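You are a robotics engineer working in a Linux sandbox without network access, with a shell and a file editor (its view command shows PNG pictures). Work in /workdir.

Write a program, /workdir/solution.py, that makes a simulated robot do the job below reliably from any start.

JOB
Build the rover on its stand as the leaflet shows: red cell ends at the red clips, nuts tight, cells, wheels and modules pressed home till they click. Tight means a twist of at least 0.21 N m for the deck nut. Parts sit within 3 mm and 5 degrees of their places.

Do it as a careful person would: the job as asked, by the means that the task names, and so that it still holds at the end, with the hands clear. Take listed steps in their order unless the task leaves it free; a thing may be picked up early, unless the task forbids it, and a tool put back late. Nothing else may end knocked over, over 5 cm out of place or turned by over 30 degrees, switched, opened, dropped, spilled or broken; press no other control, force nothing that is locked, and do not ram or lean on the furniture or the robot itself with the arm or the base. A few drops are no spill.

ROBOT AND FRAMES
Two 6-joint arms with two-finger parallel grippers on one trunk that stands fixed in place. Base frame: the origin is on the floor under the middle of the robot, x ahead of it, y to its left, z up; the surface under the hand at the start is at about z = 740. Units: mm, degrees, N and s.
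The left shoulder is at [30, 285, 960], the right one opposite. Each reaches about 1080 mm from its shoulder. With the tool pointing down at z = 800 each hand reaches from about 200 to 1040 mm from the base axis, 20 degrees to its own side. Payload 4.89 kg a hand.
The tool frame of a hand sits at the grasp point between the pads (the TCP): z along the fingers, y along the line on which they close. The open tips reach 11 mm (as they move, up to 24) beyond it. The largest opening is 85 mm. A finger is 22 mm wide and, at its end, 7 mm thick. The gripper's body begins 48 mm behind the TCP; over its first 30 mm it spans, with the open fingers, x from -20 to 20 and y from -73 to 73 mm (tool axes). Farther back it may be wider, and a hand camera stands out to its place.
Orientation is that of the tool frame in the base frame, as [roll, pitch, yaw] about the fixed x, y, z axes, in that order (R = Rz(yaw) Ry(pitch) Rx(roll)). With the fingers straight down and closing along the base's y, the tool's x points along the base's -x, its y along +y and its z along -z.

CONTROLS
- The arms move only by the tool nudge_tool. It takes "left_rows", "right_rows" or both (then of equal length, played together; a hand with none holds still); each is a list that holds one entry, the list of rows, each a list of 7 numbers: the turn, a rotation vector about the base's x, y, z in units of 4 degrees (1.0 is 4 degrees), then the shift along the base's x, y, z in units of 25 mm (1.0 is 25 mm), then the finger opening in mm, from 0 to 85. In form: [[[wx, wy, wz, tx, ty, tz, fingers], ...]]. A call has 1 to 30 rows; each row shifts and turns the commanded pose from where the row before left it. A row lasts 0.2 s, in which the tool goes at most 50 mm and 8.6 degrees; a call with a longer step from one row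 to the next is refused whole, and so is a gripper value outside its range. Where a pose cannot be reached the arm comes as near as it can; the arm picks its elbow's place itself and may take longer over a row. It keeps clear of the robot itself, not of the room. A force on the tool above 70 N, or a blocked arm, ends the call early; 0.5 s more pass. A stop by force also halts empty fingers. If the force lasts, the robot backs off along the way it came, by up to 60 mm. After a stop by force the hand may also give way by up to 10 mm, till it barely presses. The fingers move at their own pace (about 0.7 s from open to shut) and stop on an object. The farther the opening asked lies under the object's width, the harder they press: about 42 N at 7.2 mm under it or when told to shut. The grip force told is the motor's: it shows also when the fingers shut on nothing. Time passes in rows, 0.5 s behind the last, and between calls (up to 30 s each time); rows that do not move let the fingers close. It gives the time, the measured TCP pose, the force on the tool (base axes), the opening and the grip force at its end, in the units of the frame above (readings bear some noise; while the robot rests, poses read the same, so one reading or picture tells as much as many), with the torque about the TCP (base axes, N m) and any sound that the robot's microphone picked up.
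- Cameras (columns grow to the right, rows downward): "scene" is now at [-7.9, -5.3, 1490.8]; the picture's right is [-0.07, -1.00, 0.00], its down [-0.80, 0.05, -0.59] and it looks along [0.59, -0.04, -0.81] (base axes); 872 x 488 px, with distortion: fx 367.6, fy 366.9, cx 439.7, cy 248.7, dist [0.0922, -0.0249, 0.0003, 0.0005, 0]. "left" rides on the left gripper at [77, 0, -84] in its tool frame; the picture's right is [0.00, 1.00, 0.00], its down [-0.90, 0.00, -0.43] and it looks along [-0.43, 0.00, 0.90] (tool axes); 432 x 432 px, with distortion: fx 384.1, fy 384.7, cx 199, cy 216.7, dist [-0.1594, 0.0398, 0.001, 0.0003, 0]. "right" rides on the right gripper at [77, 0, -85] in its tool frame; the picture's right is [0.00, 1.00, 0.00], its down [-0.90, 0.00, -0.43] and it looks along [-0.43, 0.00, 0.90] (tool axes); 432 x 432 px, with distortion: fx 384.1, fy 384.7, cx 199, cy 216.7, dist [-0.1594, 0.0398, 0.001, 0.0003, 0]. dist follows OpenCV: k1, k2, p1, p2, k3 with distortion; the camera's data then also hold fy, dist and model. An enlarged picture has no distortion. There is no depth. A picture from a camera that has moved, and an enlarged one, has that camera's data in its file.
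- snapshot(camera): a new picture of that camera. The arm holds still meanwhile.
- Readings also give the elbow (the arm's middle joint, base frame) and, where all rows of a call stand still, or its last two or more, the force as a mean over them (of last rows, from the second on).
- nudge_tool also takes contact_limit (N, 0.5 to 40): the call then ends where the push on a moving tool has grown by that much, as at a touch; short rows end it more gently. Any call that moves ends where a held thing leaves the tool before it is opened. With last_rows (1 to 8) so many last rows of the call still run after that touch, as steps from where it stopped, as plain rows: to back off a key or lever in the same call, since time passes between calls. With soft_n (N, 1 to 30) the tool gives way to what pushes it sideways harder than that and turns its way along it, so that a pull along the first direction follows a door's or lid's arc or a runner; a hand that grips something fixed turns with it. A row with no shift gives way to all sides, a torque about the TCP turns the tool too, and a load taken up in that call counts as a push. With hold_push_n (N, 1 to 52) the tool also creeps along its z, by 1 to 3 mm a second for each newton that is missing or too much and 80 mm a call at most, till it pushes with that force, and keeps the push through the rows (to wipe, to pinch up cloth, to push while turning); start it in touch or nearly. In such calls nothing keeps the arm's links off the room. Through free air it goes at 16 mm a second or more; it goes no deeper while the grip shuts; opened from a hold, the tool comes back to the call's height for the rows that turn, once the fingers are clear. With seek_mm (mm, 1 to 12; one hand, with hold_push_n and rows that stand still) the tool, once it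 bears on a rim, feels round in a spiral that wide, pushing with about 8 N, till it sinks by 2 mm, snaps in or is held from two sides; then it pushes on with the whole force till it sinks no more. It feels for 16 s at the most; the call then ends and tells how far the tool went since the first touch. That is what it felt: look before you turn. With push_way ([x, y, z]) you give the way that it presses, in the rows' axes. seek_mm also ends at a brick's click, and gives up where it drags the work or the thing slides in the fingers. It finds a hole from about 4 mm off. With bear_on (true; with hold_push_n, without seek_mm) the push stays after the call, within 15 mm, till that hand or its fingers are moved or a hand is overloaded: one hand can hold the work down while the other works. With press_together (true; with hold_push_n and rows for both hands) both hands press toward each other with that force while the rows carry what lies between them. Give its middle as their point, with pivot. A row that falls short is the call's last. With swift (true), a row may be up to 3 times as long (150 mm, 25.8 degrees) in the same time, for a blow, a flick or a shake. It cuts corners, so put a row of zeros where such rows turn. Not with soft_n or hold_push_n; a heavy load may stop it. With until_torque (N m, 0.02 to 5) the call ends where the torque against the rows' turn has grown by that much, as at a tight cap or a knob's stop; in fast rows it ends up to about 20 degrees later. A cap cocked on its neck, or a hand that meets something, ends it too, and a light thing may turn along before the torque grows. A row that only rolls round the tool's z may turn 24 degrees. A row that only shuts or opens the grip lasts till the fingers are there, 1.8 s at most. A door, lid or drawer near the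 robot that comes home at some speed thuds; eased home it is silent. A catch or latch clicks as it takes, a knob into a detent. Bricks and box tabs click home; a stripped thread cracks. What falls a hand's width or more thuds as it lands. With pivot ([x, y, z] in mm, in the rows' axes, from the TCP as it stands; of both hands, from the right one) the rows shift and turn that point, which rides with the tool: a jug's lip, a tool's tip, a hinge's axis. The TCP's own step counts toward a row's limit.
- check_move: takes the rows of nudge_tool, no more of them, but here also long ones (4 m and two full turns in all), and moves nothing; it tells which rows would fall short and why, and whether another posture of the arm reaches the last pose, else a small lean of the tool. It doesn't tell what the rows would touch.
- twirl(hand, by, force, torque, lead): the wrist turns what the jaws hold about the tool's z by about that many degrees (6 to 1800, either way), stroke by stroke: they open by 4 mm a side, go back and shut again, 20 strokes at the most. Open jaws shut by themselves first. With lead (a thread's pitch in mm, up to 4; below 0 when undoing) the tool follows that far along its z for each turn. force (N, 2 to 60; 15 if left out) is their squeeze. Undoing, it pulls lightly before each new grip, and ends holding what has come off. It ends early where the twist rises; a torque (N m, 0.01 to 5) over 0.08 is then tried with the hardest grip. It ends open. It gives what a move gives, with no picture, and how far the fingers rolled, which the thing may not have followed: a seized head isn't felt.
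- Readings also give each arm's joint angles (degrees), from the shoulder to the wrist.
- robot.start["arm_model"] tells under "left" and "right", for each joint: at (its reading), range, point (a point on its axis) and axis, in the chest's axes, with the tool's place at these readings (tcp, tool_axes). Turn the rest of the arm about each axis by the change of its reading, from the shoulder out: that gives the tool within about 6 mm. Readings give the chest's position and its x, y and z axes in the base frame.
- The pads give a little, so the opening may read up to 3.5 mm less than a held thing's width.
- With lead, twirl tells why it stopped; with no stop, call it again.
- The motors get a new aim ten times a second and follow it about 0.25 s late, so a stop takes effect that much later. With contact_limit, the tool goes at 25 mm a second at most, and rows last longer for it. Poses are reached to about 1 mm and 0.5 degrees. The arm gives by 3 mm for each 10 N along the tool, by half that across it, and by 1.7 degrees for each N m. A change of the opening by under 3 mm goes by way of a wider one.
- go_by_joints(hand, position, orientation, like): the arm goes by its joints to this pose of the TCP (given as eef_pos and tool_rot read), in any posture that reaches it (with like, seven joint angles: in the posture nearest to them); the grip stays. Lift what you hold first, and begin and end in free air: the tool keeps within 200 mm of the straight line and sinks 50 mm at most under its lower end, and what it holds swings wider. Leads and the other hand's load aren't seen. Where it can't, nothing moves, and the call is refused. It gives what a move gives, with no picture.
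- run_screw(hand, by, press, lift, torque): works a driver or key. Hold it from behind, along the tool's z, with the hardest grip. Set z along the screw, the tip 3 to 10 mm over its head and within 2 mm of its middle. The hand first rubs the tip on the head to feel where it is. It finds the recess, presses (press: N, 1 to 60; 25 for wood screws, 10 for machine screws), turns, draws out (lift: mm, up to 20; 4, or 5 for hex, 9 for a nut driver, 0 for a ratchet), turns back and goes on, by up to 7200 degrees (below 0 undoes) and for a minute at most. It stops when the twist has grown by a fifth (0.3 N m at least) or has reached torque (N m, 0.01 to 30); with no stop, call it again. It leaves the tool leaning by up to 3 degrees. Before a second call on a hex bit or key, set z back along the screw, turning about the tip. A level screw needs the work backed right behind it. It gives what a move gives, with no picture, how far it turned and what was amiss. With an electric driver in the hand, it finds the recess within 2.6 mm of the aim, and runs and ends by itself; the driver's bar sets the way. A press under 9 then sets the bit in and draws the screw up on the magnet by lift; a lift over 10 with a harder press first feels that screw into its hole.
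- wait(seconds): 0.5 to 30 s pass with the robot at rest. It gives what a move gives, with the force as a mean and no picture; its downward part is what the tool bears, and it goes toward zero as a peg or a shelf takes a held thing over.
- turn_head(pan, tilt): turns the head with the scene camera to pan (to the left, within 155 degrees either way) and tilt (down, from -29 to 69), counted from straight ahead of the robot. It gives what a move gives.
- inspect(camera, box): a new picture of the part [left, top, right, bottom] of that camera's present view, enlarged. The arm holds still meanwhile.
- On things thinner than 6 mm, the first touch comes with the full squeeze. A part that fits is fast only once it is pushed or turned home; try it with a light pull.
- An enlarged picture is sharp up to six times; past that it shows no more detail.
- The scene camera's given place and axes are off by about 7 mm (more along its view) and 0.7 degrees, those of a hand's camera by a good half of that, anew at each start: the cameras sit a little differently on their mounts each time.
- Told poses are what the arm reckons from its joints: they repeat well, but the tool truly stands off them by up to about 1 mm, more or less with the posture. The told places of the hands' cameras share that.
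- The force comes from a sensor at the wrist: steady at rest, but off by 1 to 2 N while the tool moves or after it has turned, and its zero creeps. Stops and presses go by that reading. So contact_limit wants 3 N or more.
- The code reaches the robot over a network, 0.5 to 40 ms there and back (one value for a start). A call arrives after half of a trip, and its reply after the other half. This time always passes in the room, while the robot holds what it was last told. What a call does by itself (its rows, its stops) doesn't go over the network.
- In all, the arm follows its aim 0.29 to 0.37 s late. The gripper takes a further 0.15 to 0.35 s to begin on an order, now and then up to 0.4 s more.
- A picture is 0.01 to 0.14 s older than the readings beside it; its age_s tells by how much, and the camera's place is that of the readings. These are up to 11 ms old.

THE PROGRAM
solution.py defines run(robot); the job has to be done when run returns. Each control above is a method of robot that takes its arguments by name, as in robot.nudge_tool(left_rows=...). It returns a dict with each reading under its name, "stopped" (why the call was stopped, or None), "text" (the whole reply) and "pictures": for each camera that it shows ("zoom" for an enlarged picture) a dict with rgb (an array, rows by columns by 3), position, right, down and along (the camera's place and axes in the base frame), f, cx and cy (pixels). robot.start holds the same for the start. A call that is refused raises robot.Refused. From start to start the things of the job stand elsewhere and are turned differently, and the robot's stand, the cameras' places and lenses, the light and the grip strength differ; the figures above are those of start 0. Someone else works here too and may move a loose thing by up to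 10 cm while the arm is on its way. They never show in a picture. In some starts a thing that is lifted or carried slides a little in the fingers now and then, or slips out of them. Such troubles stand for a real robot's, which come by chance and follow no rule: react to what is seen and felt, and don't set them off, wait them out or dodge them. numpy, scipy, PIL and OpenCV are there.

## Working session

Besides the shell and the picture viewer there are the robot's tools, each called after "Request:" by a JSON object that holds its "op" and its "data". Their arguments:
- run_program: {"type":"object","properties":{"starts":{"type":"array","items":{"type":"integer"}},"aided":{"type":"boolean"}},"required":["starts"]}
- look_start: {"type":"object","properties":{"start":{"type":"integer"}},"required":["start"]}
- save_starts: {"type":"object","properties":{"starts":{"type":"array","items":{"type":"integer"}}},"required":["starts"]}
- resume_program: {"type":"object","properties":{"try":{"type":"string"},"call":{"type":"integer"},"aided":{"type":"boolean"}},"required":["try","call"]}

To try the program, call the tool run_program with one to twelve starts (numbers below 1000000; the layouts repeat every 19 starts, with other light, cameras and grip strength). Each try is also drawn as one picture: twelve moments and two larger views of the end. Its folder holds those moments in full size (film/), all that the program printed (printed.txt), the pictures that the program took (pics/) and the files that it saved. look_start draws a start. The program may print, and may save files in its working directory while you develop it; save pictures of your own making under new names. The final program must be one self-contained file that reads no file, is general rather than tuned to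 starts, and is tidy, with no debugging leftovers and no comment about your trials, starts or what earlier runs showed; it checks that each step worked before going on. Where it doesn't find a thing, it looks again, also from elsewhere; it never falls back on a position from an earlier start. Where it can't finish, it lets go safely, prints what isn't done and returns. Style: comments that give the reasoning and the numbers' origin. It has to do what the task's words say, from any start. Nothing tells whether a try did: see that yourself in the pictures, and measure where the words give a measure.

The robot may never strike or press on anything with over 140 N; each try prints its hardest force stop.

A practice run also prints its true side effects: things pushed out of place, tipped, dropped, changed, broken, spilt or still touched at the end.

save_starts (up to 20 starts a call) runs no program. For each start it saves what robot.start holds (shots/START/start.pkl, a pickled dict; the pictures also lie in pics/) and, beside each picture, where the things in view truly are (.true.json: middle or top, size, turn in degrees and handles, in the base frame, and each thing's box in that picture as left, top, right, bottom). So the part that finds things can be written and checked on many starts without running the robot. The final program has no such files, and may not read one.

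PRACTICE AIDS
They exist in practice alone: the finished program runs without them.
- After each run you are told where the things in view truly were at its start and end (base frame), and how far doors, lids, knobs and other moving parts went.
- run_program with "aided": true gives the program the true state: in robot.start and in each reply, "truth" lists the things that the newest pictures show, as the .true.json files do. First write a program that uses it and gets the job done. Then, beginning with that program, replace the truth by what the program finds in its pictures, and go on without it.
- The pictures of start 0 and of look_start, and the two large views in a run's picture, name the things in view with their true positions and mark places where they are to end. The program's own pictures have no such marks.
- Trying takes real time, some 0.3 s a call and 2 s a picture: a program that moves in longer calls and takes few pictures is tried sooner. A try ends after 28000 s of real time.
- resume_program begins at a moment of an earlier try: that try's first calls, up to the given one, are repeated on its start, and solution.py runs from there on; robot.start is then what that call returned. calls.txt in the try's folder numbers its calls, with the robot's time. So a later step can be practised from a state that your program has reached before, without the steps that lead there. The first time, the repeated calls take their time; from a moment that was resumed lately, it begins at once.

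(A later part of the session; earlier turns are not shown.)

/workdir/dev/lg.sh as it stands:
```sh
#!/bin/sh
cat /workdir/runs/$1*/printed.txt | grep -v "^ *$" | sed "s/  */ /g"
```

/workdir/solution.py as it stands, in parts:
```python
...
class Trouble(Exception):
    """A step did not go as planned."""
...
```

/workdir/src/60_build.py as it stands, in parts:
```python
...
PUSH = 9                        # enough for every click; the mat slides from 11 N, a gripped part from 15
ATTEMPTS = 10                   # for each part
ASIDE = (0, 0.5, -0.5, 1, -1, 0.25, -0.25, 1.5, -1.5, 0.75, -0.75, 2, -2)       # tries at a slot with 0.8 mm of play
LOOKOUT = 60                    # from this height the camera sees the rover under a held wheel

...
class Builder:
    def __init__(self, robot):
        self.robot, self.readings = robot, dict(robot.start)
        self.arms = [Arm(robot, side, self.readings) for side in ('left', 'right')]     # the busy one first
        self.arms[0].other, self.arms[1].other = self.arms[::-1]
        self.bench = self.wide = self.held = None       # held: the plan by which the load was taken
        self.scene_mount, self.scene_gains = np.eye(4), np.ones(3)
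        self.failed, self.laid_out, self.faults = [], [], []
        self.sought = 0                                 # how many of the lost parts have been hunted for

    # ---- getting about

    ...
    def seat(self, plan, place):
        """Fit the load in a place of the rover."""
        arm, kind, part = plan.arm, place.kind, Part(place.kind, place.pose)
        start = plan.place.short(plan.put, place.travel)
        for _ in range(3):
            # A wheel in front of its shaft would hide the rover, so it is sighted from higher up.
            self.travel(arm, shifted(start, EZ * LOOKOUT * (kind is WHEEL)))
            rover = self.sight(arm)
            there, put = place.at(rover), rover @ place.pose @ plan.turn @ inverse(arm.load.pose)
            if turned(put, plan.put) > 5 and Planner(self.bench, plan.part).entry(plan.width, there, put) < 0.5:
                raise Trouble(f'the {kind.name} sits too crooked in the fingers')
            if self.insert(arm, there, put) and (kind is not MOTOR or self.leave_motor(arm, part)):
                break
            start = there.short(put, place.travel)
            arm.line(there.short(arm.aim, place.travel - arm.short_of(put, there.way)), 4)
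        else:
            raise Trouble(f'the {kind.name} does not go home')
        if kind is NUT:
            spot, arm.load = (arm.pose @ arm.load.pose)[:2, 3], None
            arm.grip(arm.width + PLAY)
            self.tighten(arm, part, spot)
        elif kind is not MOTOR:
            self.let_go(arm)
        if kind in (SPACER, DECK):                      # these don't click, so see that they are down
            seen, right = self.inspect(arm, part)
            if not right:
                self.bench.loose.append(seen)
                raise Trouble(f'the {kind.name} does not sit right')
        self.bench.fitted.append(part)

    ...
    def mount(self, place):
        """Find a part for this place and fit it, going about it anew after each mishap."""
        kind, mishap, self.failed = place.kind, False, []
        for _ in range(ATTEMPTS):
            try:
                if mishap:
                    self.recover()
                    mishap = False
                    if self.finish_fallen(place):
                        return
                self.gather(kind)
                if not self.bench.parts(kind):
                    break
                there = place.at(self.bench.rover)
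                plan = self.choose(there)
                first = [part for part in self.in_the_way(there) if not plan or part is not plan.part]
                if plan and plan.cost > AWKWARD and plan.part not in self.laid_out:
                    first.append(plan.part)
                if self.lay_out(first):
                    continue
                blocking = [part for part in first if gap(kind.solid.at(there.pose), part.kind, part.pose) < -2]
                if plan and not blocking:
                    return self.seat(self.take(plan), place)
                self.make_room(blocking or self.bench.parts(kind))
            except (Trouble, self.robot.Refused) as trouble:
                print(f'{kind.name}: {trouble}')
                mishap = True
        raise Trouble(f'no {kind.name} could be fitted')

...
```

Request:
{"op": "run_program", "data": {"starts": [1,5,6,26,8,12,35,36], "aided": true}}

```text
start 1: the program ran to its end; ended at 1215 s after 540 calls; force stops 0; side effects: none; picture: runs/027_start1/film.png
truly, at the start (base frame, mm): gear motor middle [550.0, 113.0, 760.0], turned 89.0 degrees; gear motor middle [550.0, -212.0, 760.0], turned 91.0 degrees; gear motor middle [605.0, 113.0, 760.0], turned 89.0 degrees; gear motor middle [605.0, -212.0, 760.0], turned 91.0 degrees; deck spacer middle [470.0, -103.0, 750.0], turned -52.0 degrees; deck spacer middle [781.0, 221.0, 760.0], turned 11.0 degrees; top deck middle [785.0, -320.0, 765.0], turned 0.0 degrees; rover wheel middle [615.0, 184.0, 758.0], turned 1.0 degrees; rover wheel middle [570.0, -325.0, 758.0], turned -90.0 degrees; rover wheel middle [570.0, 315.0, 758.0], turned -90.0 degrees; rover wheel middle [570.0, -415.0, 758.0], turned -90.0 degrees;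 battery cell middle [789.0, 130.0, 759.0], turned -90.0 degrees; deck nut middle [660.0, -205.0, 757.0], turned -76.0 degrees; battery cell middle [734.0, 130.0, 759.0], turned -90.0 degrees; deck nut middle [718.0, -256.0, 757.0], turned 134.0 degrees; controller board middle [771.0, 41.0, 760.0], turned -157.0 degrees
truly, at the end (base frame, mm): gear motor middle [620.0, -6.0, 791.0], turned -98.0 degrees; gear motor middle [619.0, -91.0, 791.0], turned -83.0 degrees; gear motor middle [752.0, -8.0, 791.0], turned -123.0 degrees; gear motor middle [751.0, -93.0, 791.0], turned -60.0 degrees; deck spacer middle [751.0, -51.0, 791.0], turned 15.0 degrees; top deck middle [685.0, -49.0, 808.0], turned -91.0 degrees; rover wheel middle [752.0, 14.0, 791.0], turned -1.0 degrees; rover wheel middle [619.0, -113.0, 791.0], turned 180.0 degrees; rover wheel middle [621.0, 16.0, 791.0], turned 179.0 degrees; rover wheel middle [750.0, -115.0, 791.0], turned -1.0 degrees; battery cell middle [663.0, -49.0, 790.0], turned -91.0 degrees; deck nut middle [751.0, -50.0, 821.0], turned -25.0 degrees; battery cell middle [707.0, -50.0, 790.0], turned -91.0 degrees; deck nut middle [619.0, -48.0, 814.0], turned 107.0 degrees; controller board middle [685.0, -49.0, 818.0], turned -90.0 degrees; sonar sensor middle [591.0, -48.0, 824.0], turned -91.0 degrees
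                                                                                                                                                                                                                                                                                                                                                                                                                                                                                                                                                                                                                                                                                                                                                                                                                                                                                                                                                                                                                                                                                                                                                                                                                                                                                                                                                                                                                                                                                                                                                                                                                                                                                                                                                                                                                                                                                                                                                                                                                                                                                                                                                                                                                                                                                                                                   
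wheel fitted at 1043 s
controller: STAGED DROP at [ 1.  0. 48.] sighted
controller fitted at 1090 s
beacon: STAGED DROP at [94. -1. 54.] over
beacon fitted at 1160 s
sonar: STAGED DROP at [-94.   0.  55.] sighted
sonar fitted at 1208 s
The rover is built.

start 5: the program ran to its end; ended at 1217 s after 553 calls; force stops 0; side effects: rv wheel1 is still touched; picture: runs/027_start5/film.png
truly, at the start (base frame, mm): gear motor middle [350.0, 63.0, 760.0], turned 90.0 degrees; gear motor middle [350.0, -262.0, 760.0], turned 90.0 degrees; gear motor middle [405.0, 63.0, 760.0], turned 90.0 degrees; gear motor middle [405.0, -262.0, 760.0], turned 90.0 degrees; deck spacer middle [254.0, -146.0, 750.0], turned -159.0 degrees; deck spacer middle [389.0, -191.0, 760.0], turned -119.0 degrees; top deck middle [585.0, -370.0, 765.0], turned 0.0 degrees; rover wheel middle [370.0, 175.0, 758.0], turned -90.0 degrees; rover wheel middle [345.0, -353.0, 758.0], turned -101.0 degrees; rover wheel middle [370.0, 265.0, 758.0], turned -90.0 degrees; rover wheel middle [370.0, -465.0, 758.0], turned -90.0 degrees; battery cell middle [607.0, 135.0, 759.0], turned -134.0 degrees; deck nut middle [479.0, -218.0, 757.0], turned -113.0 degrees; battery cell middle [520.0, -11.0, 759.0], turned -44.0 degrees; deck nut middle [428.0, -324.0, 757.0], turned -94.0 degrees; controller board middle [478.0, 111.0, 760.0], turned -113.0 degrees
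truly, at the end (base frame, mm): gear motor middle [419.0, -87.0, 792.0], turned 91.0 degrees; gear motor middle [421.0, -171.0, 797.0], turned -89.0 degrees; gear motor middle [550.0, -83.0, 792.0], turned 91.0 degrees; gear motor middle [553.0, -167.0, 797.0], turned -89.0 degrees; top deck middle [485.0, -125.0, 811.0], turned -88.0 degrees; rover wheel middle [550.0, -60.0, 790.0], turned -180.0 degrees; rover wheel middle [572.0, -331.0, 1139.0], turned -97.0 degrees; rover wheel middle [420.0, -29.0, 758.0], turned 165.0 degrees; rover wheel middle [370.0, -465.0, 758.0], turned -90.0 degrees; battery cell middle [464.0, -128.0, 793.0], turned -88.0 degrees; deck nut middle [551.0, -124.0, 817.0], turned -138.0 degrees; battery cell middle [508.0, -126.0, 794.0], turned -88.0 degrees; deck nut middle [419.0, -127.0, 825.0], turned -93.0 degrees; controller board middle [478.0, 111.0, 760.0], turned -113.0 degrees; sonar sensor middle [567.0, 199.0, 767.0], turned -90.0 degrees; line sensor middle [381.0, -130.0, 790.0], turned -89.0 degrees
                                                                                                                                                                                                                                                                                                                                                                                                                                                                                                                                                                                                                                                                                                                                                                                                                                                                                                                                                                                                                                                                                                                                                                                                                                                                                                                                                                                      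                                                                                                                                                                                                                                                                                                     
wheel: the right arm was stopped: stopped in row 4 (right hand): the force on the tool changed by as much as w
wheel: the right arm was stopped: stopped in row 3 (right hand): the force on the tool changed by as much as w
wheel: the right arm was stopped: stopped in row 3 (right hand): the force on the tool changed by as much as w
wheel: the right arm was stopped: stopped in row 3 (right hand): the force on the tool changed by as much as w
wheel: the right arm was stopped: stopped in row 3 (right hand): the force on the tool changed by as much as w
wheel: the right arm was stopped: stopped in row 3 (right hand): the force on the tool changed by as much as w
Giving up: no wheel could be fitted.  Not done: wheel, wheel, wheel, controller, beacon, sonar
While clearing the hands: the right arm was stopped: stopped in row 3 (right hand): the force on the tool chan

start 6: the program ran to its end; ended at 1215 s after 473 calls; force stops 0; side effects: none; picture: runs/027_start6/film.png
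truly, at the start (base frame, mm): gear motor middle [450.0, 263.0, 760.0], turned 90.0 degrees; gear motor middle [450.0, -63.0, 760.0], turned 90.0 degrees; gear motor middle [505.0, 263.0, 760.0], turned 90.0 degrees; gear motor middle [505.0, -63.0, 760.0], turned 90.0 degrees; deck spacer middle [443.0, 53.0, 760.0], turned 111.0 degrees; deck spacer middle [398.0, 361.0, 760.0], turned 46.0 degrees; top deck middle [685.0, -170.0, 765.0], turned 0.0 degrees; rover wheel middle [458.0, 347.0, 758.0], turned 88.0 degrees; rover wheel middle [470.0, -175.0, 758.0], turned -90.0 degrees; rover wheel middle [470.0, 465.0, 758.0], turned -90.0 degrees; rover wheel middle [470.0, -265.0, 758.0], turned -90.0 degrees; battery cell middle [689.0, 280.0, 759.0], turned -90.0 degrees; deck nut middle [585.0, -50.0, 757.0], turned -90.0 degrees; battery cell middle [614.0, 193.0, 759.0], turned 159.0 degrees; deck nut middle [568.0, -157.0, 757.0], turned 129.0 degrees; controller board middle [665.0, 380.0, 760.0], turned -90.0 degrees
truly, at the end (base frame, mm): gear motor middle [520.0, 143.0, 791.0], turned -90.0 degrees; gear motor middle [520.0, 58.0, 791.0], turned -89.0 degrees; gear motor middle [652.0, 143.0, 791.0], turned -90.0 degrees; gear motor middle [651.0, 58.0, 791.0], turned -90.0 degrees; top deck middle [586.0, 101.0, 808.0], turned -90.0 degrees; rover wheel middle [652.0, 165.0, 791.0], turned 0.0 degrees; rover wheel middle [651.0, 36.0, 791.0], turned 0.0 degrees; rover wheel middle [520.0, 165.0, 791.0], turned 180.0 degrees; rover wheel middle [520.0, 36.0, 791.0], turned 1.0 degrees; battery cell middle [564.0, 100.0, 790.0], turned -90.0 degrees; deck nut middle [652.0, 100.0, 814.0], turned -121.0 degrees; battery cell middle [608.0, 100.0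, 790.0], turned -90.0 degrees; deck nut middle [520.0, 100.0, 814.0], turned 99.0 degrees; controller board middle [586.0, 101.0, 817.0], turned -90.0 degrees; sonar sensor middle [492.0, 101.0, 824.0], turned -90.0 degrees; line sensor middle [481.0, 100.0, 787.0], turned -90.0 degrees
                                                                                                                                                                                                                                                                                                                                                                                                                                                                                                                                                                                                                                                                                                                                                                                                                                                                                                                                                                                                                                                                                                                                                                                                                                                                                                                                                                                                                                                                                                                                                                                                                                                                                                                                                                                                                                                                                                                                                                                                                                                                                                                                                                                               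                                                                                                                                 
wheel fitted at 1069 s
controller: STAGED DROP at [ 0.  0. 48.] sighted
controller fitted at 1116 s
beacon: STAGED DROP at [94.  1. 51.] sighted
beacon fitted at 1163 s
sonar: STAGED DROP at [-95.   0.  55.] sighted
sonar fitted at 1209 s
The rover is built.

start 26: the program ran to its end; ended at 1034 s after 517 calls; force stops 0; side effects: none; picture: runs/027_start26/film.png
truly, at the start (base frame, mm): gear motor middle [500.0, 213.0, 760.0], turned 89.0 degrees; gear motor middle [500.0, -113.0, 760.0], turned 91.0 degrees; gear motor middle [555.0, 213.0, 760.0], turned 89.0 degrees; gear motor middle [555.0, -113.0, 760.0], turned 91.0 degrees; deck spacer middle [459.0, 156.0, 760.0], turned -25.0 degrees; deck spacer middle [518.0, 143.0, 760.0], turned 116.0 degrees; top deck middle [735.0, -220.0, 765.0], turned 0.0 degrees; rover wheel middle [520.0, 325.0, 758.0], turned -90.0 degrees; rover wheel middle [418.0, -199.0, 754.0], turned 12.0 degrees; rover wheel middle [520.0, 415.0, 758.0], turned -90.0 degrees; rover wheel middle [520.0, -315.0, 758.0], turned -90.0 degrees; battery cell middle [766.0, 185.0, 759.0], turned 77.0 degrees; deck nut middle [629.0, -69.0, 757.0], turned 84.0 degrees; battery cell middle [694.0, 295.0, 759.0], turned -173.0 degrees; deck nut middle [604.0, -182.0, 757.0], turned -118.0 degrees; controller board middle [700.0, 134.0, 760.0], turned 145.0 degrees
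truly, at the end (base frame, mm): gear motor middle [570.0, 93.0, 791.0], turned 92.0 degrees; gear motor middle [570.0, 8.0, 791.0], turned 94.0 degrees; gear motor middle [701.0, 93.0, 791.0], turned 91.0 degrees; gear motor middle [701.0, 8.0, 791.0], turned 91.0 degrees; deck spacer middle [570.0, 50.0, 791.0], turned -24.0 degrees; deck spacer middle [702.0, 50.0, 791.0], turned 99.0 degrees; top deck middle [635.0, 50.0, 808.0], turned -90.0 degrees; rover wheel middle [701.0, 115.0, 791.0], turned -180.0 degrees; rover wheel middle [701.0, -15.0, 791.0], turned 180.0 degrees; rover wheel middle [570.0, 115.0, 791.0], turned 180.0 degrees; rover wheel middle [570.0, -15.0, 791.0], turned 1.0 degrees; battery cell middle [658.0, 50.0, 791.0], turned -90.0 degrees; deck nut middle [702.0, 50.0, 821.0], turned 84.0 degrees; battery cell middle [614.0, 50.0, 790.0], turned -89.0 degrees; deck nut middle [570.0, 50.0, 821.0], turned -114.0 degrees; controller board middle [635.0, 50.0, 818.0], turned -90.0 degrees
                                                                                                                                                                                                                                                                                                                                                                                                                                                                                                                                                                                                                                                                                                                                                                                                                                                                                                                                                                                                                                                                                                                                                                                                                                                                                                                                                                                                                       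                                                                                                                                                                                                                                                                                                                                                                                                                                                                                                                                                                                                                                                                                                                                                                                                                                                                                                               
wheel fitted at 898 s
controller: STAGED DROP at [ 2. -1. 52.] over
controller fitted at 951 s
beacon: STAGED DROP at [94. -0. 51.] sighted
beacon fitted at 988 s
sonar: STAGED DROP at [-94.   0.  55.] sighted
sonar fitted at 1027 s
The rover is built.

start 8: the program ran to its end; ended at 2850 s after 1072 calls; force stops 0; side effects: none; picture: runs/027_start8/film.png
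truly, at the start (base frame, mm): gear motor middle [450.0, 263.0, 760.0], turned 90.0 degrees; gear motor middle [450.0, -63.0, 760.0], turned 90.0 degrees; gear motor middle [505.0, 263.0, 760.0], turned 90.0 degrees; gear motor middle [505.0, -63.0, 760.0], turned 90.0 degrees; deck spacer middle [616.0, 288.0, 760.0], turned -109.0 degrees; deck spacer middle [373.0, 250.0, 750.0], turned -178.0 degrees; top deck middle [685.0, -170.0, 765.0], turned 0.0 degrees; rover wheel middle [470.0, 375.0, 758.0], turned -90.0 degrees; rover wheel middle [382.0, -141.0, 757.0], turned 104.0 degrees; rover wheel middle [470.0, 465.0, 758.0], turned -90.0 degrees; rover wheel middle [470.0, -265.0, 758.0], turned -90.0 degrees; battery cell middle [697.0, 180.0, 759.0], turned 155.0 degrees; deck nut middle [581.0, -38.0, 757.0], turned 12.0 degrees; battery cell middle [665.0, 310.0, 759.0], turned 92.0 degrees; deck nut middle [619.0, -115.0, 757.0], turned -20.0 degrees; controller board middle [488.0, 186.0, 760.0], turned 118.0 degrees
truly, at the end (base frame, mm): gear motor middle [534.0, 261.0, 791.0], turned -95.0 degrees; gear motor middle [528.0, 177.0, 791.0], turned -94.0 degrees; gear motor middle [666.0, 251.0, 791.0], turned -94.0 degrees; gear motor middle [659.0, 167.0, 791.0], turned -94.0 degrees; deck spacer middle [663.0, 209.0, 791.0], turned 53.0 degrees; deck spacer middle [530.0, 219.0, 791.0], turned 177.0 degrees; top deck middle [597.0, 215.0, 808.0], turned -94.0 degrees; rover wheel middle [668.0, 274.0, 791.0], turned 175.0 degrees; rover wheel middle [658.0, 144.0, 791.0], turned 176.0 degrees; rover wheel middle [536.0, 284.0, 791.0], turned 175.0 degrees; rover wheel middle [525.0, -2.0, 758.0], turned 20.0 degrees; battery cell middle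 [619.0, 212.0, 791.0], turned -93.0 degrees; deck nut middle [662.0, 209.0, 814.0], turned -14.0 degrees; battery cell middle [575.0, 216.0, 790.0], turned -95.0 degrees; deck nut middle [531.0, 219.0, 814.0], turned -52.0 degrees; controller board middle [565.0, 390.0, 760.0], turned 177.0 degrees
                                                                                                                                                                                                                                                                                                                                                                                                                                                                                                                                                                                                                                                                                                                                                                                                                                                                                                                                                                                                                                                                                                                                                                                                                                                                                                                                                                                                                                                                                                                                                                                                                                                                                                                                                                                                                                                                                                                                                                                                                                                                                                                                                                                   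                                                  
wheel: the wheel does not go home
wheel: the wheel does not go home
wheel: the wheel does not go home
wheel: the wheel does not go home
wheel: the wheel does not go home
wheel: the wheel does not go home
Giving up: no wheel could be fitted.  Not done: wheel, controller, beacon, sonar
While clearing the hands: there is no free way for the right arm

start 12: the program ran to its end; ended at 1400 s after 639 calls; force stops 0; side effects: none; picture: runs/027_start12/film.png
truly, at the start (base frame, mm): gear motor middle [450.0, 113.0, 760.0], turned 89.0 degrees; gear motor middle [450.0, -212.0, 760.0], turned 91.0 degrees; gear motor middle [505.0, 113.0, 760.0], turned 89.0 degrees; gear motor middle [505.0, -212.0, 760.0], turned 91.0 degrees; deck spacer middle [357.0, 50.0, 750.0], turned 131.0 degrees; deck spacer middle [680.0, 102.0, 760.0], turned -64.0 degrees; top deck middle [685.0, -320.0, 765.0], turned 0.0 degrees; rover wheel middle [501.0, 196.0, 758.0], turned 154.0 degrees; rover wheel middle [451.0, -290.0, 758.0], turned -1.0 degrees; rover wheel middle [470.0, 315.0, 758.0], turned -90.0 degrees; rover wheel middle [470.0, -415.0, 758.0], turned -90.0 degrees; battery cell middle [694.0, 34.0, 759.0], turned -24.0 degrees; deck nut middle [618.0, -148.0, 757.0], turned -81.0 degrees; battery cell middle [634.0, 130.0, 759.0], turned -90.0 degrees; deck nut middle [602.0, -265.0, 757.0], turned 86.0 degrees; controller board middle [709.0, 163.0, 760.0], turned 81.0 degrees
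truly, at the end (base frame, mm): gear motor middle [520.0, -7.0, 791.0], turned -98.0 degrees; gear motor middle [520.0, -92.0, 791.0], turned -82.0 degrees; gear motor middle [651.0, -7.0, 791.0], turned -138.0 degrees; gear motor middle [652.0, -92.0, 791.0], turned -47.0 degrees; deck spacer middle [651.0, -49.0, 791.0], turned -69.0 degrees; top deck middle [586.0, -49.0, 808.0], turned -90.0 degrees; rover wheel middle [651.0, 16.0, 791.0], turned -179.0 degrees; rover wheel middle [651.0, -114.0, 791.0], turned 180.0 degrees; rover wheel middle [520.0, 15.0, 791.0], turned 180.0 degrees; rover wheel middle [520.0, -114.0, 791.0], turned 1.0 degrees; battery cell middle [607.0, -49.0, 790.0], turned -91.0 degrees; deck nut middle [651.0, -49.0, 821.0], turned -67.0 degrees; battery cell middle [563.0, -49.0, 790.0], turned -90.0 degrees; deck nut middle [519.0, -49.0, 814.0], turned 60.0 degrees; controller board middle [586.0, -49.0, 818.0], turned -90.0 degrees; sonar sensor middle [492.0, -49.0, 824.0], turned -90.0 degrees
                                                                                                                                                                                                                                                                                                                                                                                                                                                                                                                                                                                                                                                                                                                                                                                                                                                                                                                                                                                                                                                                                                                                                                                                                                                                                                                                                                                                     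                                                                                                                                                                                                                                                                                                                                                                                                                                                                                                                                                                                                                                                                                                                                                                                                                                                                                                                                                        
wheel fitted at 1202 s
wheel fitted at 1247 s
controller fitted at 1293 s
beacon: STAGED DROP at [94. -0. 51.] sighted
beacon fitted at 1339 s
sonar: STAGED DROP at [-94.  -1.  57.] over
sonar fitted at 1392 s
The rover is built.

start 35: the program ran to its end; ended at 1989 s after 861 calls; force stops 0; side effects: none; picture: runs/027_start35/film.png
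truly, at the start (base frame, mm): gear motor middle [500.0, 163.0, 760.0], turned 89.0 degrees; gear motor middle [500.0, -163.0, 760.0], turned 91.0 degrees; gear motor middle [555.0, 163.0, 760.0], turned 89.0 degrees; gear motor middle [555.0, -163.0, 760.0], turned 91.0 degrees; deck spacer middle [497.0, -110.0, 760.0], turned 117.0 degrees; deck spacer middle [570.0, 95.0, 760.0], turned -11.0 degrees; top deck middle [735.0, -270.0, 765.0], turned 0.0 degrees; rover wheel middle [418.0, 236.0, 754.0], turned -60.0 degrees; rover wheel middle [475.0, -239.0, 758.0], turned 78.0 degrees; rover wheel middle [520.0, 365.0, 758.0], turned -90.0 degrees; rover wheel middle [520.0, -365.0, 758.0], turned -90.0 degrees; battery cell middle [740.0, 217.0, 759.0], turned -27.0 degrees; deck nut middle [655.0, -97.0, 757.0], turned 160.0 degrees; battery cell middle [684.0, 180.0, 759.0], turned -90.0 degrees; deck nut middle [621.0, -148.0, 757.0], turned 58.0 degrees; controller board middle [736.0, 89.0, 760.0], turned 3.0 degrees
truly, at the end (base frame, mm): gear motor middle [569.0, 31.0, 796.0], turned -89.0 degrees; gear motor middle [571.0, -56.0, 791.0], turned 139.0 degrees; gear motor middle [701.0, 31.0, 791.0], turned 91.0 degrees; gear motor middle [703.0, -53.0, 791.0], turned -118.0 degrees; deck spacer middle [702.0, -11.0, 791.0], turned -40.0 degrees; top deck middle [637.0, -13.0, 809.0], turned -88.0 degrees; rover wheel middle [700.0, 54.0, 791.0], turned -178.0 degrees; rover wheel middle [477.0, -251.0, 758.0], turned 79.0 degrees; rover wheel middle [570.0, 137.0, 758.0], turned 157.0 degrees; rover wheel middle [523.0, -377.0, 758.0], turned -90.0 degrees; battery cell middle [614.0, -13.0, 790.0], turned -89.0 degrees; deck nut middle [570.0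, -14.0, 821.0], turned -162.0 degrees; battery cell middle [658.0, -12.0, 791.0], turned -88.0 degrees; deck nut middle [702.0, -11.0, 821.0], turned 69.0 degrees; controller board middle [619.0, 269.0, 760.0], turned 90.0 degrees; sonar sensor middle [408.0, 122.0, 757.0], turned -78.0 degrees
                                                                                                                                                                                                                                                                                                                                                                                                                                                                                                                                                                                                                                                                                                                                                                                                                                                                                                                                                                                                                                                                                                                                                                                                                                                                                                                                                                                                                                                                                                                                                                                                                                                                                                                                                                                                                                                                                                                                                                                                                                                                                                                                                                                       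                                                               
wheel: the wheel does not go home
wheel: the wheel does not go home
wheel: the wheel does not go home
wheel: the wheel does not go home
wheel: the wheel does not go home
wheel: the wheel does not go home
wheel: the wheel does not go home
Giving up: no wheel could be fitted.  Not done: wheel, wheel, wheel, controller, beacon, sonar

start 36: the program ran to its end; ended at 1488 s after 751 calls; force stops 0; side effects: none; picture: runs/027_start36/film.png
truly, at the start (base frame, mm): gear motor middle [400.0, 212.0, 760.0], turned 90.0 degrees; gear motor middle [400.0, -113.0, 760.0], turned 90.0 degrees; gear motor middle [455.0, 212.0, 760.0], turned 90.0 degrees; gear motor middle [455.0, -113.0, 760.0], turned 90.0 degrees; deck spacer middle [679.0, -46.0, 760.0], turned 154.0 degrees; deck spacer middle [316.0, 428.0, 747.0], turned -93.0 degrees; top deck middle [635.0, -220.0, 765.0], turned 0.0 degrees; rover wheel middle [420.0, 325.0, 758.0], turned -90.0 degrees; rover wheel middle [420.0, -225.0, 758.0], turned -90.0 degrees; rover wheel middle [420.0, 415.0, 758.0], turned -90.0 degrees; rover wheel middle [420.0, -315.0, 758.0], turned -90.0 degrees; battery cell middle [616.0, 139.0, 759.0], turned 30.0 degrees; deck nut middle [566.0, -35.0, 757.0], turned -49.0 degrees; battery cell middle [604.0, 263.0, 759.0], turned 127.0 degrees; deck nut middle [491.0, -172.0, 757.0], turned -26.0 degrees; controller board middle [497.0, 294.0, 760.0], turned 102.0 degrees
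truly, at the end (base frame, mm): gear motor middle [470.0, 93.0, 791.0], turned 91.0 degrees; gear motor middle [470.0, 8.0, 791.0], turned 91.0 degrees; gear motor middle [601.0, 93.0, 791.0], turned 91.0 degrees; gear motor middle [601.0, 8.0, 791.0], turned 89.0 degrees; top deck middle [536.0, 51.0, 808.0], turned -90.0 degrees; rover wheel middle [601.0, 115.0, 791.0], turned -179.0 degrees; rover wheel middle [601.0, -15.0, 791.0], turned 0.0 degrees; rover wheel middle [470.0, 115.0, 791.0], turned 180.0 degrees; rover wheel middle [470.0, -14.0, 791.0], turned 1.0 degrees; battery cell middle [557.0, 50.0, 791.0], turned -90.0 degrees; deck nut middle [601.0, 50.0, 821.0], turned -123.0 degrees; battery cell middle [513.0, 50.0, 790.0], turned -90.0 degrees; deck nut middle [469.0, 50.0, 814.0], turned -160.0 degrees; controller board middle [536.0, 51.0, 818.0], turned -89.0 degrees; sonar sensor middle [498.0, -111.0, 766.0], turned -96.0 degrees; line sensor middle [430.0, 50.0, 787.0], turned -90.0 degrees
                                                                                                                                                                                                                                                                                                                                                                                                                                                                                                                                                                                                                                                                                                                                                                                                                                                                                                                                                                                                                                                                                                                                                                                                                                                                                                                                                                                                                   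                                                                                                                                                                                                                                                                                                                                                                                                                                                                                                                                                                                                                                                                                                                                                                                                                                                       
controller fitted at 1156 s
beacon: STAGED DROP at [94.  1. 51.] sighted
beacon fitted at 1203 s
sonar: the sonar is not in the fingers
sonar: STAGED DROP at [  -4. -159.   47.] tipped
sonar: the sonar is not where it was
sonar: the sonar is not where it was
Giving up: no sonar could be fitted.  Not done: sonar
```

```bash
cd /workdir; cat /tmp/bash_jobs.1000/6f5df13c3ecf/stdout | cut -c1-900; echo; for r in runs/027_*; do grep -h " end$" $r/printed.txt; done; for s in 1 6 26 12 36; do echo "== $s"; sh dev/lg.sh 027_start$s | grep -E "PRINT.*:|fallen_in" | sed 's/PRINT//; s/STAGED DROP at//' | cut -c1-120 | awk '{$2="";$3=""}1' | tr '\n' '|' | cut -c1-1900; echo; done; for s in 5 8 35; do echo "== $s"; sh dev/lg.sh 027_start$s | awk '/wheel: STAGED/ && !f {f=1} f' | grep -v "None$" | cut -c1-150 | head -14; done; tail -qn1 runs/019_*/calls.txt | tr '\n' ' '
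```

```text
0 1 10 11 12 13 14 15 16 17 18 2 3 4 5 6 7 8 9 start 0 nut: twist nut: twist The rover is built. start 1 nut: twist nut: twist The rover is built. start 2 nut: twist nut: twist The rover is built. start 3 nut: twist nut: twist The rover is built. start 4 nut: twist nut: twist The rover is built. start 5 nut: twist nut: twist The rover is built. start 6 nut: twist nut: twist The rover is built. start 7 nut: twist nut: twist The rover is built. start 8 nut: twist nut: twist The rover is built. start 9 nut: twist nut: twist The rover is built. start 10 nut: twist nut: twist The rover is built. start 11 nut: twist nut: twist The rover is built. start 12 nut: twist nut: twist The rover is built. start 13 nut: twist nut: twist The rover is built. start 14 nut: twist nut: twist The rover is built. start 15 nut: twist nut: twist The rover is built. start 16 nut: twist nut: twist The rover is bui

[1215 3004s c540] end
[1400 3361s c639] end
[1034 2729s c517] end
[1989 4949s c861] end
[1488 3299s c751] end
[1217 3026s c553] end
[1215 3323s c473] end
[2848 7187s c1072] end
== 1
[319   line sensor: [-106. 0. 18.] sighted|[326   v30 fallen_in (0.52, array([ 1.1, -0.2, 0.3, 0.5, 0.4, -0.1]))|[617   deck: [-1. -0. 55.] over|[622   v42 fallen_in (0.48, array([ 0.1, -0.3, 0.4, -0.5, 0.8, -0.3]))|[645   nut: [67. -1. 57.] over|[650   v45 fallen_in None|[697   nut: [-66. -0. 57.] over|[702   v50 fallen_in (0.54, array([ 6.3, -0.4, -0. , 1.2, 1.6, 3.5]))|[877   nut: the twist at the wrist rose to the torque asked for|[1075   controller: [ 1. 0. 48.] sighted|[1080   v64 fallen_in (0.46, array([-0.2, -0.2, 0.9, 0.3, -0.4, 2.1]))|[1122   beacon: [94. -1. 54.] over|[1128   v67 fallen_in None|[1193   sonar: [-94. 0. 55.] sighted|[1198   v75 fallen_in (0.29, array([ 0.4, -0.3, 0.3, -0.2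, -0.4, 1. ]))|[195   cell: [22. 0. 27.] sighted|[205   v22 fallen_in (0.55, array([-3.4, 0. , -1.4, -1.2, -1.6, 9.6]))|[279   line sensor: [-105. -0. 20.] over|[286   v26 fallen_in (0.51, array([ 1. , 0.1, 0.2, 0.3, 0.9, -0.2]))|[368   motor: [66. 42. 28.] sighted|[373   v31 fallen_in (0.43, array([ 2.6, 11.6, -1.9, 1.6, 2.4, 2.2]))|[550   motor: the motor does not go home|[563   v37 fallen_in None|[899   nut: [-66. 0. 55.] sighted|[905   v55 fallen_in (0.55, array([ 6.4, -3.5, 0. , 1.2, 2. , 2.8]))|[1087   nut: the twist at the wrist rose to the torque asked for|[1324   beacon: [94. -0. 51.] sighted|[1329   v71 fallen_in (0.33, array([ 1.5, -1.4, 0. , 0. , -1.4, 5.9]))|[1370   sonar: [-94. -1. 57.] over|[1381   v73 fallen_in (0.32, array([-0.1, -0.6, 0.2, 0.6, -0.5, 1.1]))|

== 6
[155   spacer: [-66. 0. 64.] sighted|[160   v19 fallen_in (0.45, array([15.3, -8. , 0. , 0.3, 1. , 6.2]))|[507   deck: [ 1. -0. 56.] over|[512   v36 fallen_in (0.5, array([ 0.1, -0.2, -0.1, 0.9, 0.1, 1.2]))|[535   nut: [66. 0. 57.] over|[540   v39 fallen_in (0.66, array([ 2.5, -0.7, 0. , 0. , 0.3, 7.7]))|[716   nut: the twist at the wrist rose to the torque asked for|[739   nut: [-66. 1. 55.] sighted|[744   v43 fallen_in (0.65, array([ 2.6, -1. , 0. , 0. , 0. , 7.5]))|[918   nut: the twist at the wrist rose to the torque asked for|[1101   controller: [ 0. 0. 48.] sighted|[1106   v55 fallen_in (0.47, array([-0.5, 0. , -0.3, 0.4, -0. , 1. ]))|[1148   beacon: [94. 1. 51.] sighted|[1153   v59 fallen_in (0.3, array([ 1. , -1. , 0. , 0.5, -0.9, 6.3]))|[1194   sonar: [-95. 0. 55.] sighted|[1199   v62 fallen_in (0.32, array([-0.1, -0.3, 0.2, 0.3, -0.1, 0.7]))|

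== 26
[128   spacer: [67. 0. 64.] sighted|[134   v15 fallen_in (0.43, array([15.2, -7.3, 0. , 0.7, 1.1, 6.2]))|[238   cell: [-22. 0. 29.] over|[244   v23 fallen_in (0.59, array([10.6, -0. , 1.9, 0.3, 0.4, 4.5]))|[290   line sensor: [-106. -0. 18.] sighted|[299   v26 fallen_in (0.56, array([ 1.6, -0.5, 0. , 1.2, 0.1, -0.6]))|[780   wheel: the left arm was stopped: stopped in row 15 (left hand): the held thing left the tool; the comm|[785   v51 fallen_in None|[930   controller: [ 2. -1. 52.] over|[940   v60 fallen_in (0.47, array([-0.7, -0.1, -1.4, -1.4, -0.7, 1.2]))|[974   beacon: [94. -0. 51.] sighted|[979   v63 fallen_in (0.35, array([ 1.6, -1.1, 0. , 0.1, -1.3, 5.6]))|[1012   sonar: [-94. 0. 55.] sighted|[1017   v66 fallen_in (0.33, array([-1.5, -0.8, -1.2, -0.8, -1.1, 2.9]))|

== 12
[195   cell: [22. 0. 27.] sighted|[205   v22 fallen_in (0.55, array([-3.4, 0. , -1.4, -1.2, -1.6, 9.6]))|[279   line sensor: [-105. -0. 20.] over|[286   v26 fallen_in (0.51, array([ 1. , 0.1, 0.2, 0.3, 0.9, -0.2]))|[368   motor: [66. 42. 28.] sighted|[373   v31 fallen_in (0.43, array([ 2.6, 11.6, -1.9, 1.6, 2.4, 2.2]))|[550   motor: the motor does not go home|[563   v37 fallen_in None|[899   nut: [-66. 0. 55.] sighted|[905   v55 fallen_in (0.55, array([ 6.4, -3.5, 0. , 1.2, 2. , 2.8]))|[1087   nut: the twist at the wrist rose to the torque asked for|[1324   beacon: [94. -0. 51.] sighted|[1329   v71 fallen_in (0.33, array([ 1.5, -1.4, 0. , 0. , -1.4, 5.9]))|[1370   sonar: [-94. -1. 57.] over|[1381   v73 fallen_in (0.32, array([-0.1, -0.6, 0.2, 0.6, -0.5, 1.1]))|

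== 36
[146   spacer: the spacer is not where it was|[151   v17 fallen_in None|[172   spacer: the spacer is not where it was|[176   v19 fallen_in None|[225   spacer: the spacer is not where it was|[230   v26 fallen_in None|[360   spacer: [-66. -0. 71.] over|[368   v38 fallen_in None|[502   cell: [-22. 0. 27.] sighted|[508   v51 fallen_in (0.55, array([ 5. , 0. , -0.3, -0.1, -0.2, 6.8]))|[557   line sensor: [-106. 0. 18.] sighted|[565   v54 fallen_in (0.56, array([ 2. , -0.8, 0.7, 0.4, 0.2, -0.3]))|[860   deck: [-1. -0. 56.] over|[866   v66 fallen_in (0.52, array([-0.5, -0.1, 0.2, -0. , 0.4, 0.8]))|[914   nut: [-66. -0. 55.] sighted|[919   v72 fallen_in None|[1136   controller: [ 1. 0. 49.] sighted|[1146   v86 fallen_in (0.45, array([-0.9, -0.3, 0.4, -1.3, -0.5, 1.2]))|[1189   beacon: [94. 1. 51.] sighted|[1194   v90 fallen_in (0.34, array([ 1. , -0.7, 0. , 0.1, -0.9, 6.4]))|[1220   sonar: the sonar is not in the fingers|[1225   v92 fallen_in None|[1341   sonar: [ -4. -159. 47.] tipped|[1345   v99 fallen_in None|[1366   sonar: the sonar is not where it was|[1372   v103 fallen_in None|[1400   sonar: the sonar is not where it was|[1406   v109 fallen_in None|[1478   Giving up: no sonar could be fitted. Not done: sonar|

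== 5
[924 2555s c398] PRINT wheel: STAGED DROP at [-66. 70. 11.] sighted
[941 2579s c408] v53 search 1.2s wheel 0.24[-62 74 -4]T MISSING []
[941 2580s c408] plan wheel 0.4s cost 9.7 left w56 o72 lean 34/30 yaw -98/-91 mid [ 0. 0. 14.] slide [8. 8. 2.]
[945 2586s c411] v54 measure wheel True 0.27 at [-65.9 70.7 7.7] moved [-3.4 -3. 11.3] tipped 80.65
[952 2595s c415] v55 measure wheel False 0.27 at [-65.9 70.7 7.7] moved [0. 0. 0.] tipped 80.65
[952 2595s c415] PRINT wheel: the wheel is not where it was
[970 2618s c425] v57 search 1.1s MISSING ['wheel']
[979 2636s c429] v59 search 3.3s MISSING ['wheel']
[990 2649s c432] v60 search 0.7s wheel 0.30[-247 -182 -14]T MISSING []
[990 2649s c432] plan wheel 0.5s cost 7.9 right w56 o72 lean 37/30 yaw -172/-90 mid [ 0. 0. 14.] slide [0. 0. 0.]
[994 2655s c435] v61 measure wheel False 0.3 at [-246.7 -182.5 -14. ] moved [0. 0. 0.] tipped 86.31
[994 2655s c435] PRINT wheel: the wheel is not where it was
[1000 2663s c440] v62 search 1.2s MISSING ['wheel']
[1008 2679s c444] v64 search 3.7s MISSING ['wheel']
== 8
[1300 3347s c491] PRINT wheel: STAGED DROP at [66. 84. 71.] over
[1314 3367s c499] v67 search 0.7s wheel 0.50[67 86 -3]T MISSING []
[1314 3368s c499] plan wheel 0.1s cost 9.3 left w56 o72 lean 30/30 yaw -91/-91 mid [ 0. 0. 14.] slide [0. 0. 0.]
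[1318 3374s c502] v68 measure wheel True 0.48 at [66. 85.8 -3.3] moved [-0.6 -0.4 0.2] tipped 89.98
[1324 3384s c504] v69 measure wheel True 0.48 at [66. 85.8 -3.3] moved [0. 0. 0.] tipped 89.98
[1324 3384s c504] plan wheel 0.1s cost 9.3 left w56 o72 lean 30/30 yaw -91/-91 mid [-0. 0. 14.] slide [0. 0. 0.]
[1337 3405s c512] v70 sight wheel w 56.0 score 0.49 load moved [-0.24 -0.07 0.03] turned [ 0. -1.3 0.1] rover [-0.27 -0.86 -1.23]
[1340 3409s c513] trim 1 calls, aim [ 0.35 18. 0.06] left [-0.09 0.21 0.13 0.2 0.41 0.51]
[1342 3413s c514] nudge cont=4 off [ 0.46 11.92 0.41] F [-0.7 -0.3 -0.4] w 56.0 TOUCH :: 
[1344 3421s c515] nudge hold=9 off [-0.04 0.12 0.71] F [-0.7 5.1 0.6] w 56.0 None :: heard: snap
[1345 3424s c516] insert wheel True off [-0.14 0.22 0.51]
[1349 3428s c518] PRINT wheel fitted at 1349 s
[1349 3428s c518] ==== wheel
[1349 3429s c518] plan wheel 0.1s cost 14.9 left w56 o72 lean 43/45 yaw -15/-91 mid [-6. 0. 15.] slide [0. 0. 0.]
== 35
[747 2028s c371] PRINT wheel: STAGED DROP at [-66. 84. 71.] over
[761 2050s c379] v55 search 0.6s wheel 0.61[-65 122 -24] MISSING []
[761 2050s c379] plan wheel 0.1s cost 17.3 left w56 o72 lean 45/45 yaw 0/-89 mid [-6. 0. 17.] slide [0. 0. 0.]
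[765 2057s c382] v56 measure wheel True 0.49 at [-65. 121.7 -22.6] moved [ 0.1 -0.2 1.1] tipped 2.18
[765 2057s c382] plan wheel 0.1s cost 16.1 left w56 o72 lean 43/45 yaw 0/-89 mid [-6. 0. 15.] slide [0. 0. 0.]
[779 2082s c388] v57 sight wheel w 55.9 score 0.58 load moved [0.29 0.52 0.22] turned [ 0. -1.6 0.1] rover [-0.81 0.55 0.39]
[783 2088s c391] trim 3 calls, aim [ 0.11 18. 0.06] left [-0.07 0.21 -0.02 0.65 0.77 0.08]
[790 2113s c393] nudge hold=9 off [ 0.48 -4.08 0.75] F [-2.8 7.9 -0.8] w 55.9 None :: 
[808 2183s c395] nudge hold=9 seek=4 off [ 0.28 -8.28 5.35] F [ 1.3 6.9 -1.9] w 55.9 None :: the left tool went since the first touch: [-0.3, -4.6, 4.
[811 2193s c397] nudge hold=9 off [ 0.18 -8.48 5.35] F [ 1.2 9. -0.5] w 55.9 None :: 
[812 2195s c398] insert wheel False off [ 0.18 -8.28 5.35]
[817 2206s c402] v58 sight wheel w 55.9 score 0.57 load moved [ 0.08 -0.24 0.1 ] turned [0. 2.2 0. ] rover [ 0.27 0.79 -0.81]
[821 2212s c404] trim 2 calls, aim [ 0.02 18. 0.06] left [ 0.32 0.04 -0. 0.13 -0.48 -0.3 ]
[827 2232s c406] nudge hold=9 off [ 0.04 -4.09 0.28] F [-1.8 5. 1.1] w 55.9 None :: 
415 1194.2 s nudge_tool 471 1248.6 s nudge_tool 466 1264.7 s nudge_tool 494 1316.5 s nudge_tool 445 1243.1 s nudge_tool 509 1366.8 s nudge_tool 445 1213.2 s nudge_tool 457 1254.5 s nudge_tool 462 1248.2 s nudge_tool 512 1400.6 s nudge_tool 492 1244.1 s nudge_tool 639 1569.5 s nudge_tool 
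```

```bash
cd /workdir; sh dev/lg.sh 027_start35 | awk '/==== motor/ && !f {f=1} f' | grep -E "PRINT|touch rise|fallen|insert|inspect" | cut -c1-130 | head -24; echo S8; sh dev/lg.sh 027_start8 | awk '/c518\] ==== wheel/ && !f {f=1} f' | grep -E "PRINT|fallen|insert|sight|heard|measure wheel" | cut -c1-150 | head -26; echo S36;  sh dev/lg.sh 027_start36 | grep -E "spacer" | cut -c1-130 | sed -n 2,16p
```

```text
[373 886s c176] insert motor True off [ 0.06 -0.15 1.52]
[381 910s c181] touch rise 0.37
[381 910s c181] PRINT motor fitted at 381 s
[421 1043s c202] insert motor True off [-0.11 -0.92 -1.29]
[429 1065s c207] touch rise -0.39
[429 1065s c207] PRINT motor fitted at 429 s
[483 1225s c231] PRINT motor: the right arm was stopped: stopped in row 2 (right hand): the held thing left the tool; the commande
[486 1228s c233] v36 fallen_in None
[528 1380s c252] insert motor True off [-0.59 1.33 1.11]
[536 1401s c257] touch rise 0.47
[536 1401s c257] PRINT motor fitted at 536 s
[586 1587s c286] insert motor True off [-0.19 0.49 -0.12]
[594 1609s c291] touch rise -0.08
[594 1609s c291] PRINT motor fitted at 594 s
[619 1686s c305] PRINT deck: STAGED DROP at [-0. -0. 54.] sighted
[624 1701s c309] v44 fallen_in (0.5, array([-0.3, -0.2, 0.3, 0.2, 0.1, 0. ]))
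[624 1704s c310] v45 inspect deck True 0.5 [-0.3 -0.2 0.4 -0. 0.3 0. ]
[624 1704s c310] PRINT deck fitted at 624 s
[647 1775s c322] insert nut True off [ 0.51 -0.13 7.42]
[651 1786s c324] PRINT nut fitted at 651 s
[684 1881s c339] insert nut True off [-0.9 -1.24 7.51]
[687 1888s c341] PRINT nut fitted at 687 s
[718 1969s c357] insert wheel True off [ 0.36 -0.92 0.52]
[722 1975s c359] PRINT wheel fitted at 722 s
S8
[1356 3437s c522] v71 measure wheel True 0.46 at [-121.5 363.8 -22.7] moved [-0.2 1.2 -0.1] tipped 2.58
[1370 3458s c528] v72 sight wheel w 56.0 score 0.54 load moved [-0.51 0.04 0.18] turned [-0. -1.9 -0. ] rover [0.24 0.46 0.99]
[1382 3482s c534] nudge hold=9 seek=4 off [-0.54 -1.84 0.22] F [-0.3 1.9 -1.5] w 56.0 stopped in row 8 (left hand): it sank and bears again, or is hel
[1387 3495s c537] insert wheel True off [-1.34 -2.24 0.42]
[1390 3499s c539] PRINT wheel fitted at 1390 s
[1401 3508s c544] v73 measure wheel True 0.55 at [-200.6 -245. -23.2] moved [ 0.2 -0.5 0.1] tipped 20.91
[1414 3526s c550] v74 sight wheel w 56.0 score 0.55 load moved [ 0.07 -0.68 0.02] turned [-0.1 -0.1 -0.2] rover [ 1.71 0.66 -1. ]
[1422 3538s c552] nudge cont=4 off [0.79 0.49 0.82] F [ 0.4 -1.3 -0.6] w 56.0 TOUCH :: heard: snap | 
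[1425 3547s c554] insert wheel True off [0.79 0.69 0.92]
[1428 3550s c556] PRINT wheel fitted at 1428 s
[1437 3558s c560] v75 measure wheel True 0.46 at [-120.3 -363.2 -22.2] moved [ 2.3 -0.5 -0.1] tipped 0.92
[1453 3579s c568] v76 sight wheel w 55.7 score 0.57 load moved [ 0.16 -0.03 -0.05] turned [-0. 0.5 -0. ] rover [ 0.12 -0.15 0.43]
[1464 3591s c574] PRINT wheel: STAGED DROP at [-66. -76. 11.] sighted
[1475 3602s c581] v77 fallen_in None
[1485 3614s c587] v79 measure wheel True 0.45 at [ -65.6 -106.4 -22.9] moved [-0.1 -0.5 -0.1] tipped 1.07
[1499 3629s c593] v80 sight wheel w 56.0 score 0.57 load moved [-0.61 -0.21 -0.05] turned [-0. -0.1 -0. ] rover [-0.68 0.29 0.61]
[1529 3719s c601] insert wheel False off [1.38 7.77 1.93]
[1534 3729s c605] v81 sight wheel w 56.0 score 0.56 load moved [-0.08 0.21 -0.11] turned [-0. 1.6 -0. ] rover [-0.42 2.28 2.94]
[1565 3822s c613] insert wheel False off [3.89 8.88 5.74]
[1570 3834s c617] v82 sight wheel w 56.0 score 0.57 load moved [-0.23 0.17 -0.11] turned [-0. 1.8 -0. ] rover [0.44 3.45 4.62]
[1602 3952s c625] insert wheel False off [-2.45 9.53 0.57]
[1604 3961s c626] PRINT wheel: the wheel does not go home
[1622 3996s c634] v83 measure wheel True 0.46 at [ -70. -115.3 -23. ] moved [-0.3 0.2 -1.3] tipped 1.22
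[1622 3996s c634] v83 fallen_in None
[1636 4018s c639] v84 measure wheel True 0.41 at [ -71.4 -115. -23. ] moved [-1.5 0.3 -0. ] tipped 1.4
[1651 4046s c645] v85 sight wheel w 56.0 score 0.55 load moved [-0.68 0.06 0.15] turned [ 0. -2.2 0. ] rover [-0.5 -1.41 3.74]
S36
[70 179s c33] ==== spacer
[100 208s c37] v13 measure spacer True 0.41 at [-219.1 377.8 -33. ] moved [ 1.2 1.9 -0. ] tipped 89.84
[100 210s c37] plan spacer 2.6s cost 7.2 left w16 o32 lean 2/0 yaw 0/0 mid [ 0. 0. 23.] slide [0. 0. 0.]
[109 224s c41] v14 measure spacer True 0.63 at [144.2 -96.7 -21. ] moved [-1.8 -0.3 0.4] tipped 1.03
[109 224s c41] plan spacer 0.4s cost 7.2 left w16 o32 lean 1/0 yaw 0/0 mid [ 0. 0. 23.] slide [0. 0. 0.]
[120 241s c47] v15 sight spacer w 15.3 score 0.21 load moved [0.14 0.34 0.01] turned [-0. -0.2 -0. ] rover [ 0.01 -0.07 -0.32]
[131 257s c50] insert spacer True off [ 0.12 -0.17 -1.14]
[134 261s c53] v16 inspect spacer True 0.3 [-0.1 -2.3 -0. 0. -0.1 0.1]
[134 261s c53] PRINT spacer fitted at 134 s
[134 261s c53] ==== spacer
[134 264s c53] plan spacer 2.5s cost 19.8 left w16 o32 lean 30/60 yaw 177/91 mid [ 2. 0. 22.] slide [0. 0. 0.]
[146 280s c57] v17 measure spacer False 0.41 at [-219. 378.3 -33. ] moved [0. 0. 0.] tipped 89.84
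[146 280s c57] PRINT spacer: the spacer is not where it was
[158 296s c63] v18 search 1.6s spacer 0.23[-264 455 -33]T MISSING []
[158 309s c63] plan spacer 13.6s cost 19.1 left w16 o32 lean 45/45 yaw 180/90 mid [ 2. 0. 23.] slide [0. 0. 0.]
```

```bash
cd /workdir; python3 - <<'E'
def sub(f,a,b):
    s=open(f).read(); assert s.count(a)==1,(f,a,s.count(a)); open(f,'w').write(s.replace(a,b))
U='src/60_build.py'
sub(U,"ATTEMPTS = 10                   # for each part\n","ATTEMPTS = 10                   # for each part\nMISFITS = 2                     # of these may end at a place that won't take it; more pushing drags the rover\n")
sub(U,"""        self.sought = 0                                 # how many of the lost parts have been hunted for
""","""        self.sought = 0                                 # how many of the lost parts have been hunted for
        self.misfits = 0                                # how often the present place has not taken its part
""")
sub(U,"""            raise Trouble(f'the {kind.name} does not go home')
""","""            self.misfits += 1
            raise Trouble(f'the {kind.name} does not go home')
""")
sub(U,"""        kind, mishap, self.failed = place.kind, False, []
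        for _ in range(ATTEMPTS):
""","""        kind, mishap, self.failed, self.misfits = place.kind, False, [], 0
        for _ in range(ATTEMPTS):
            if self.misfits == MISFITS:
                break
""")
E
sh dev/build.sh final; cp solution.py tmp/final_028.py; grep -nE "STAGED|pickle|open\(|_wrap|truth" solution.py; OMP_NUM_THREADS=1 timeout 100 python3 dev/t_fake.py 6 2>&1 | tail -2
```

```text
The rover is built.
  sim 502s cpu 23s
```

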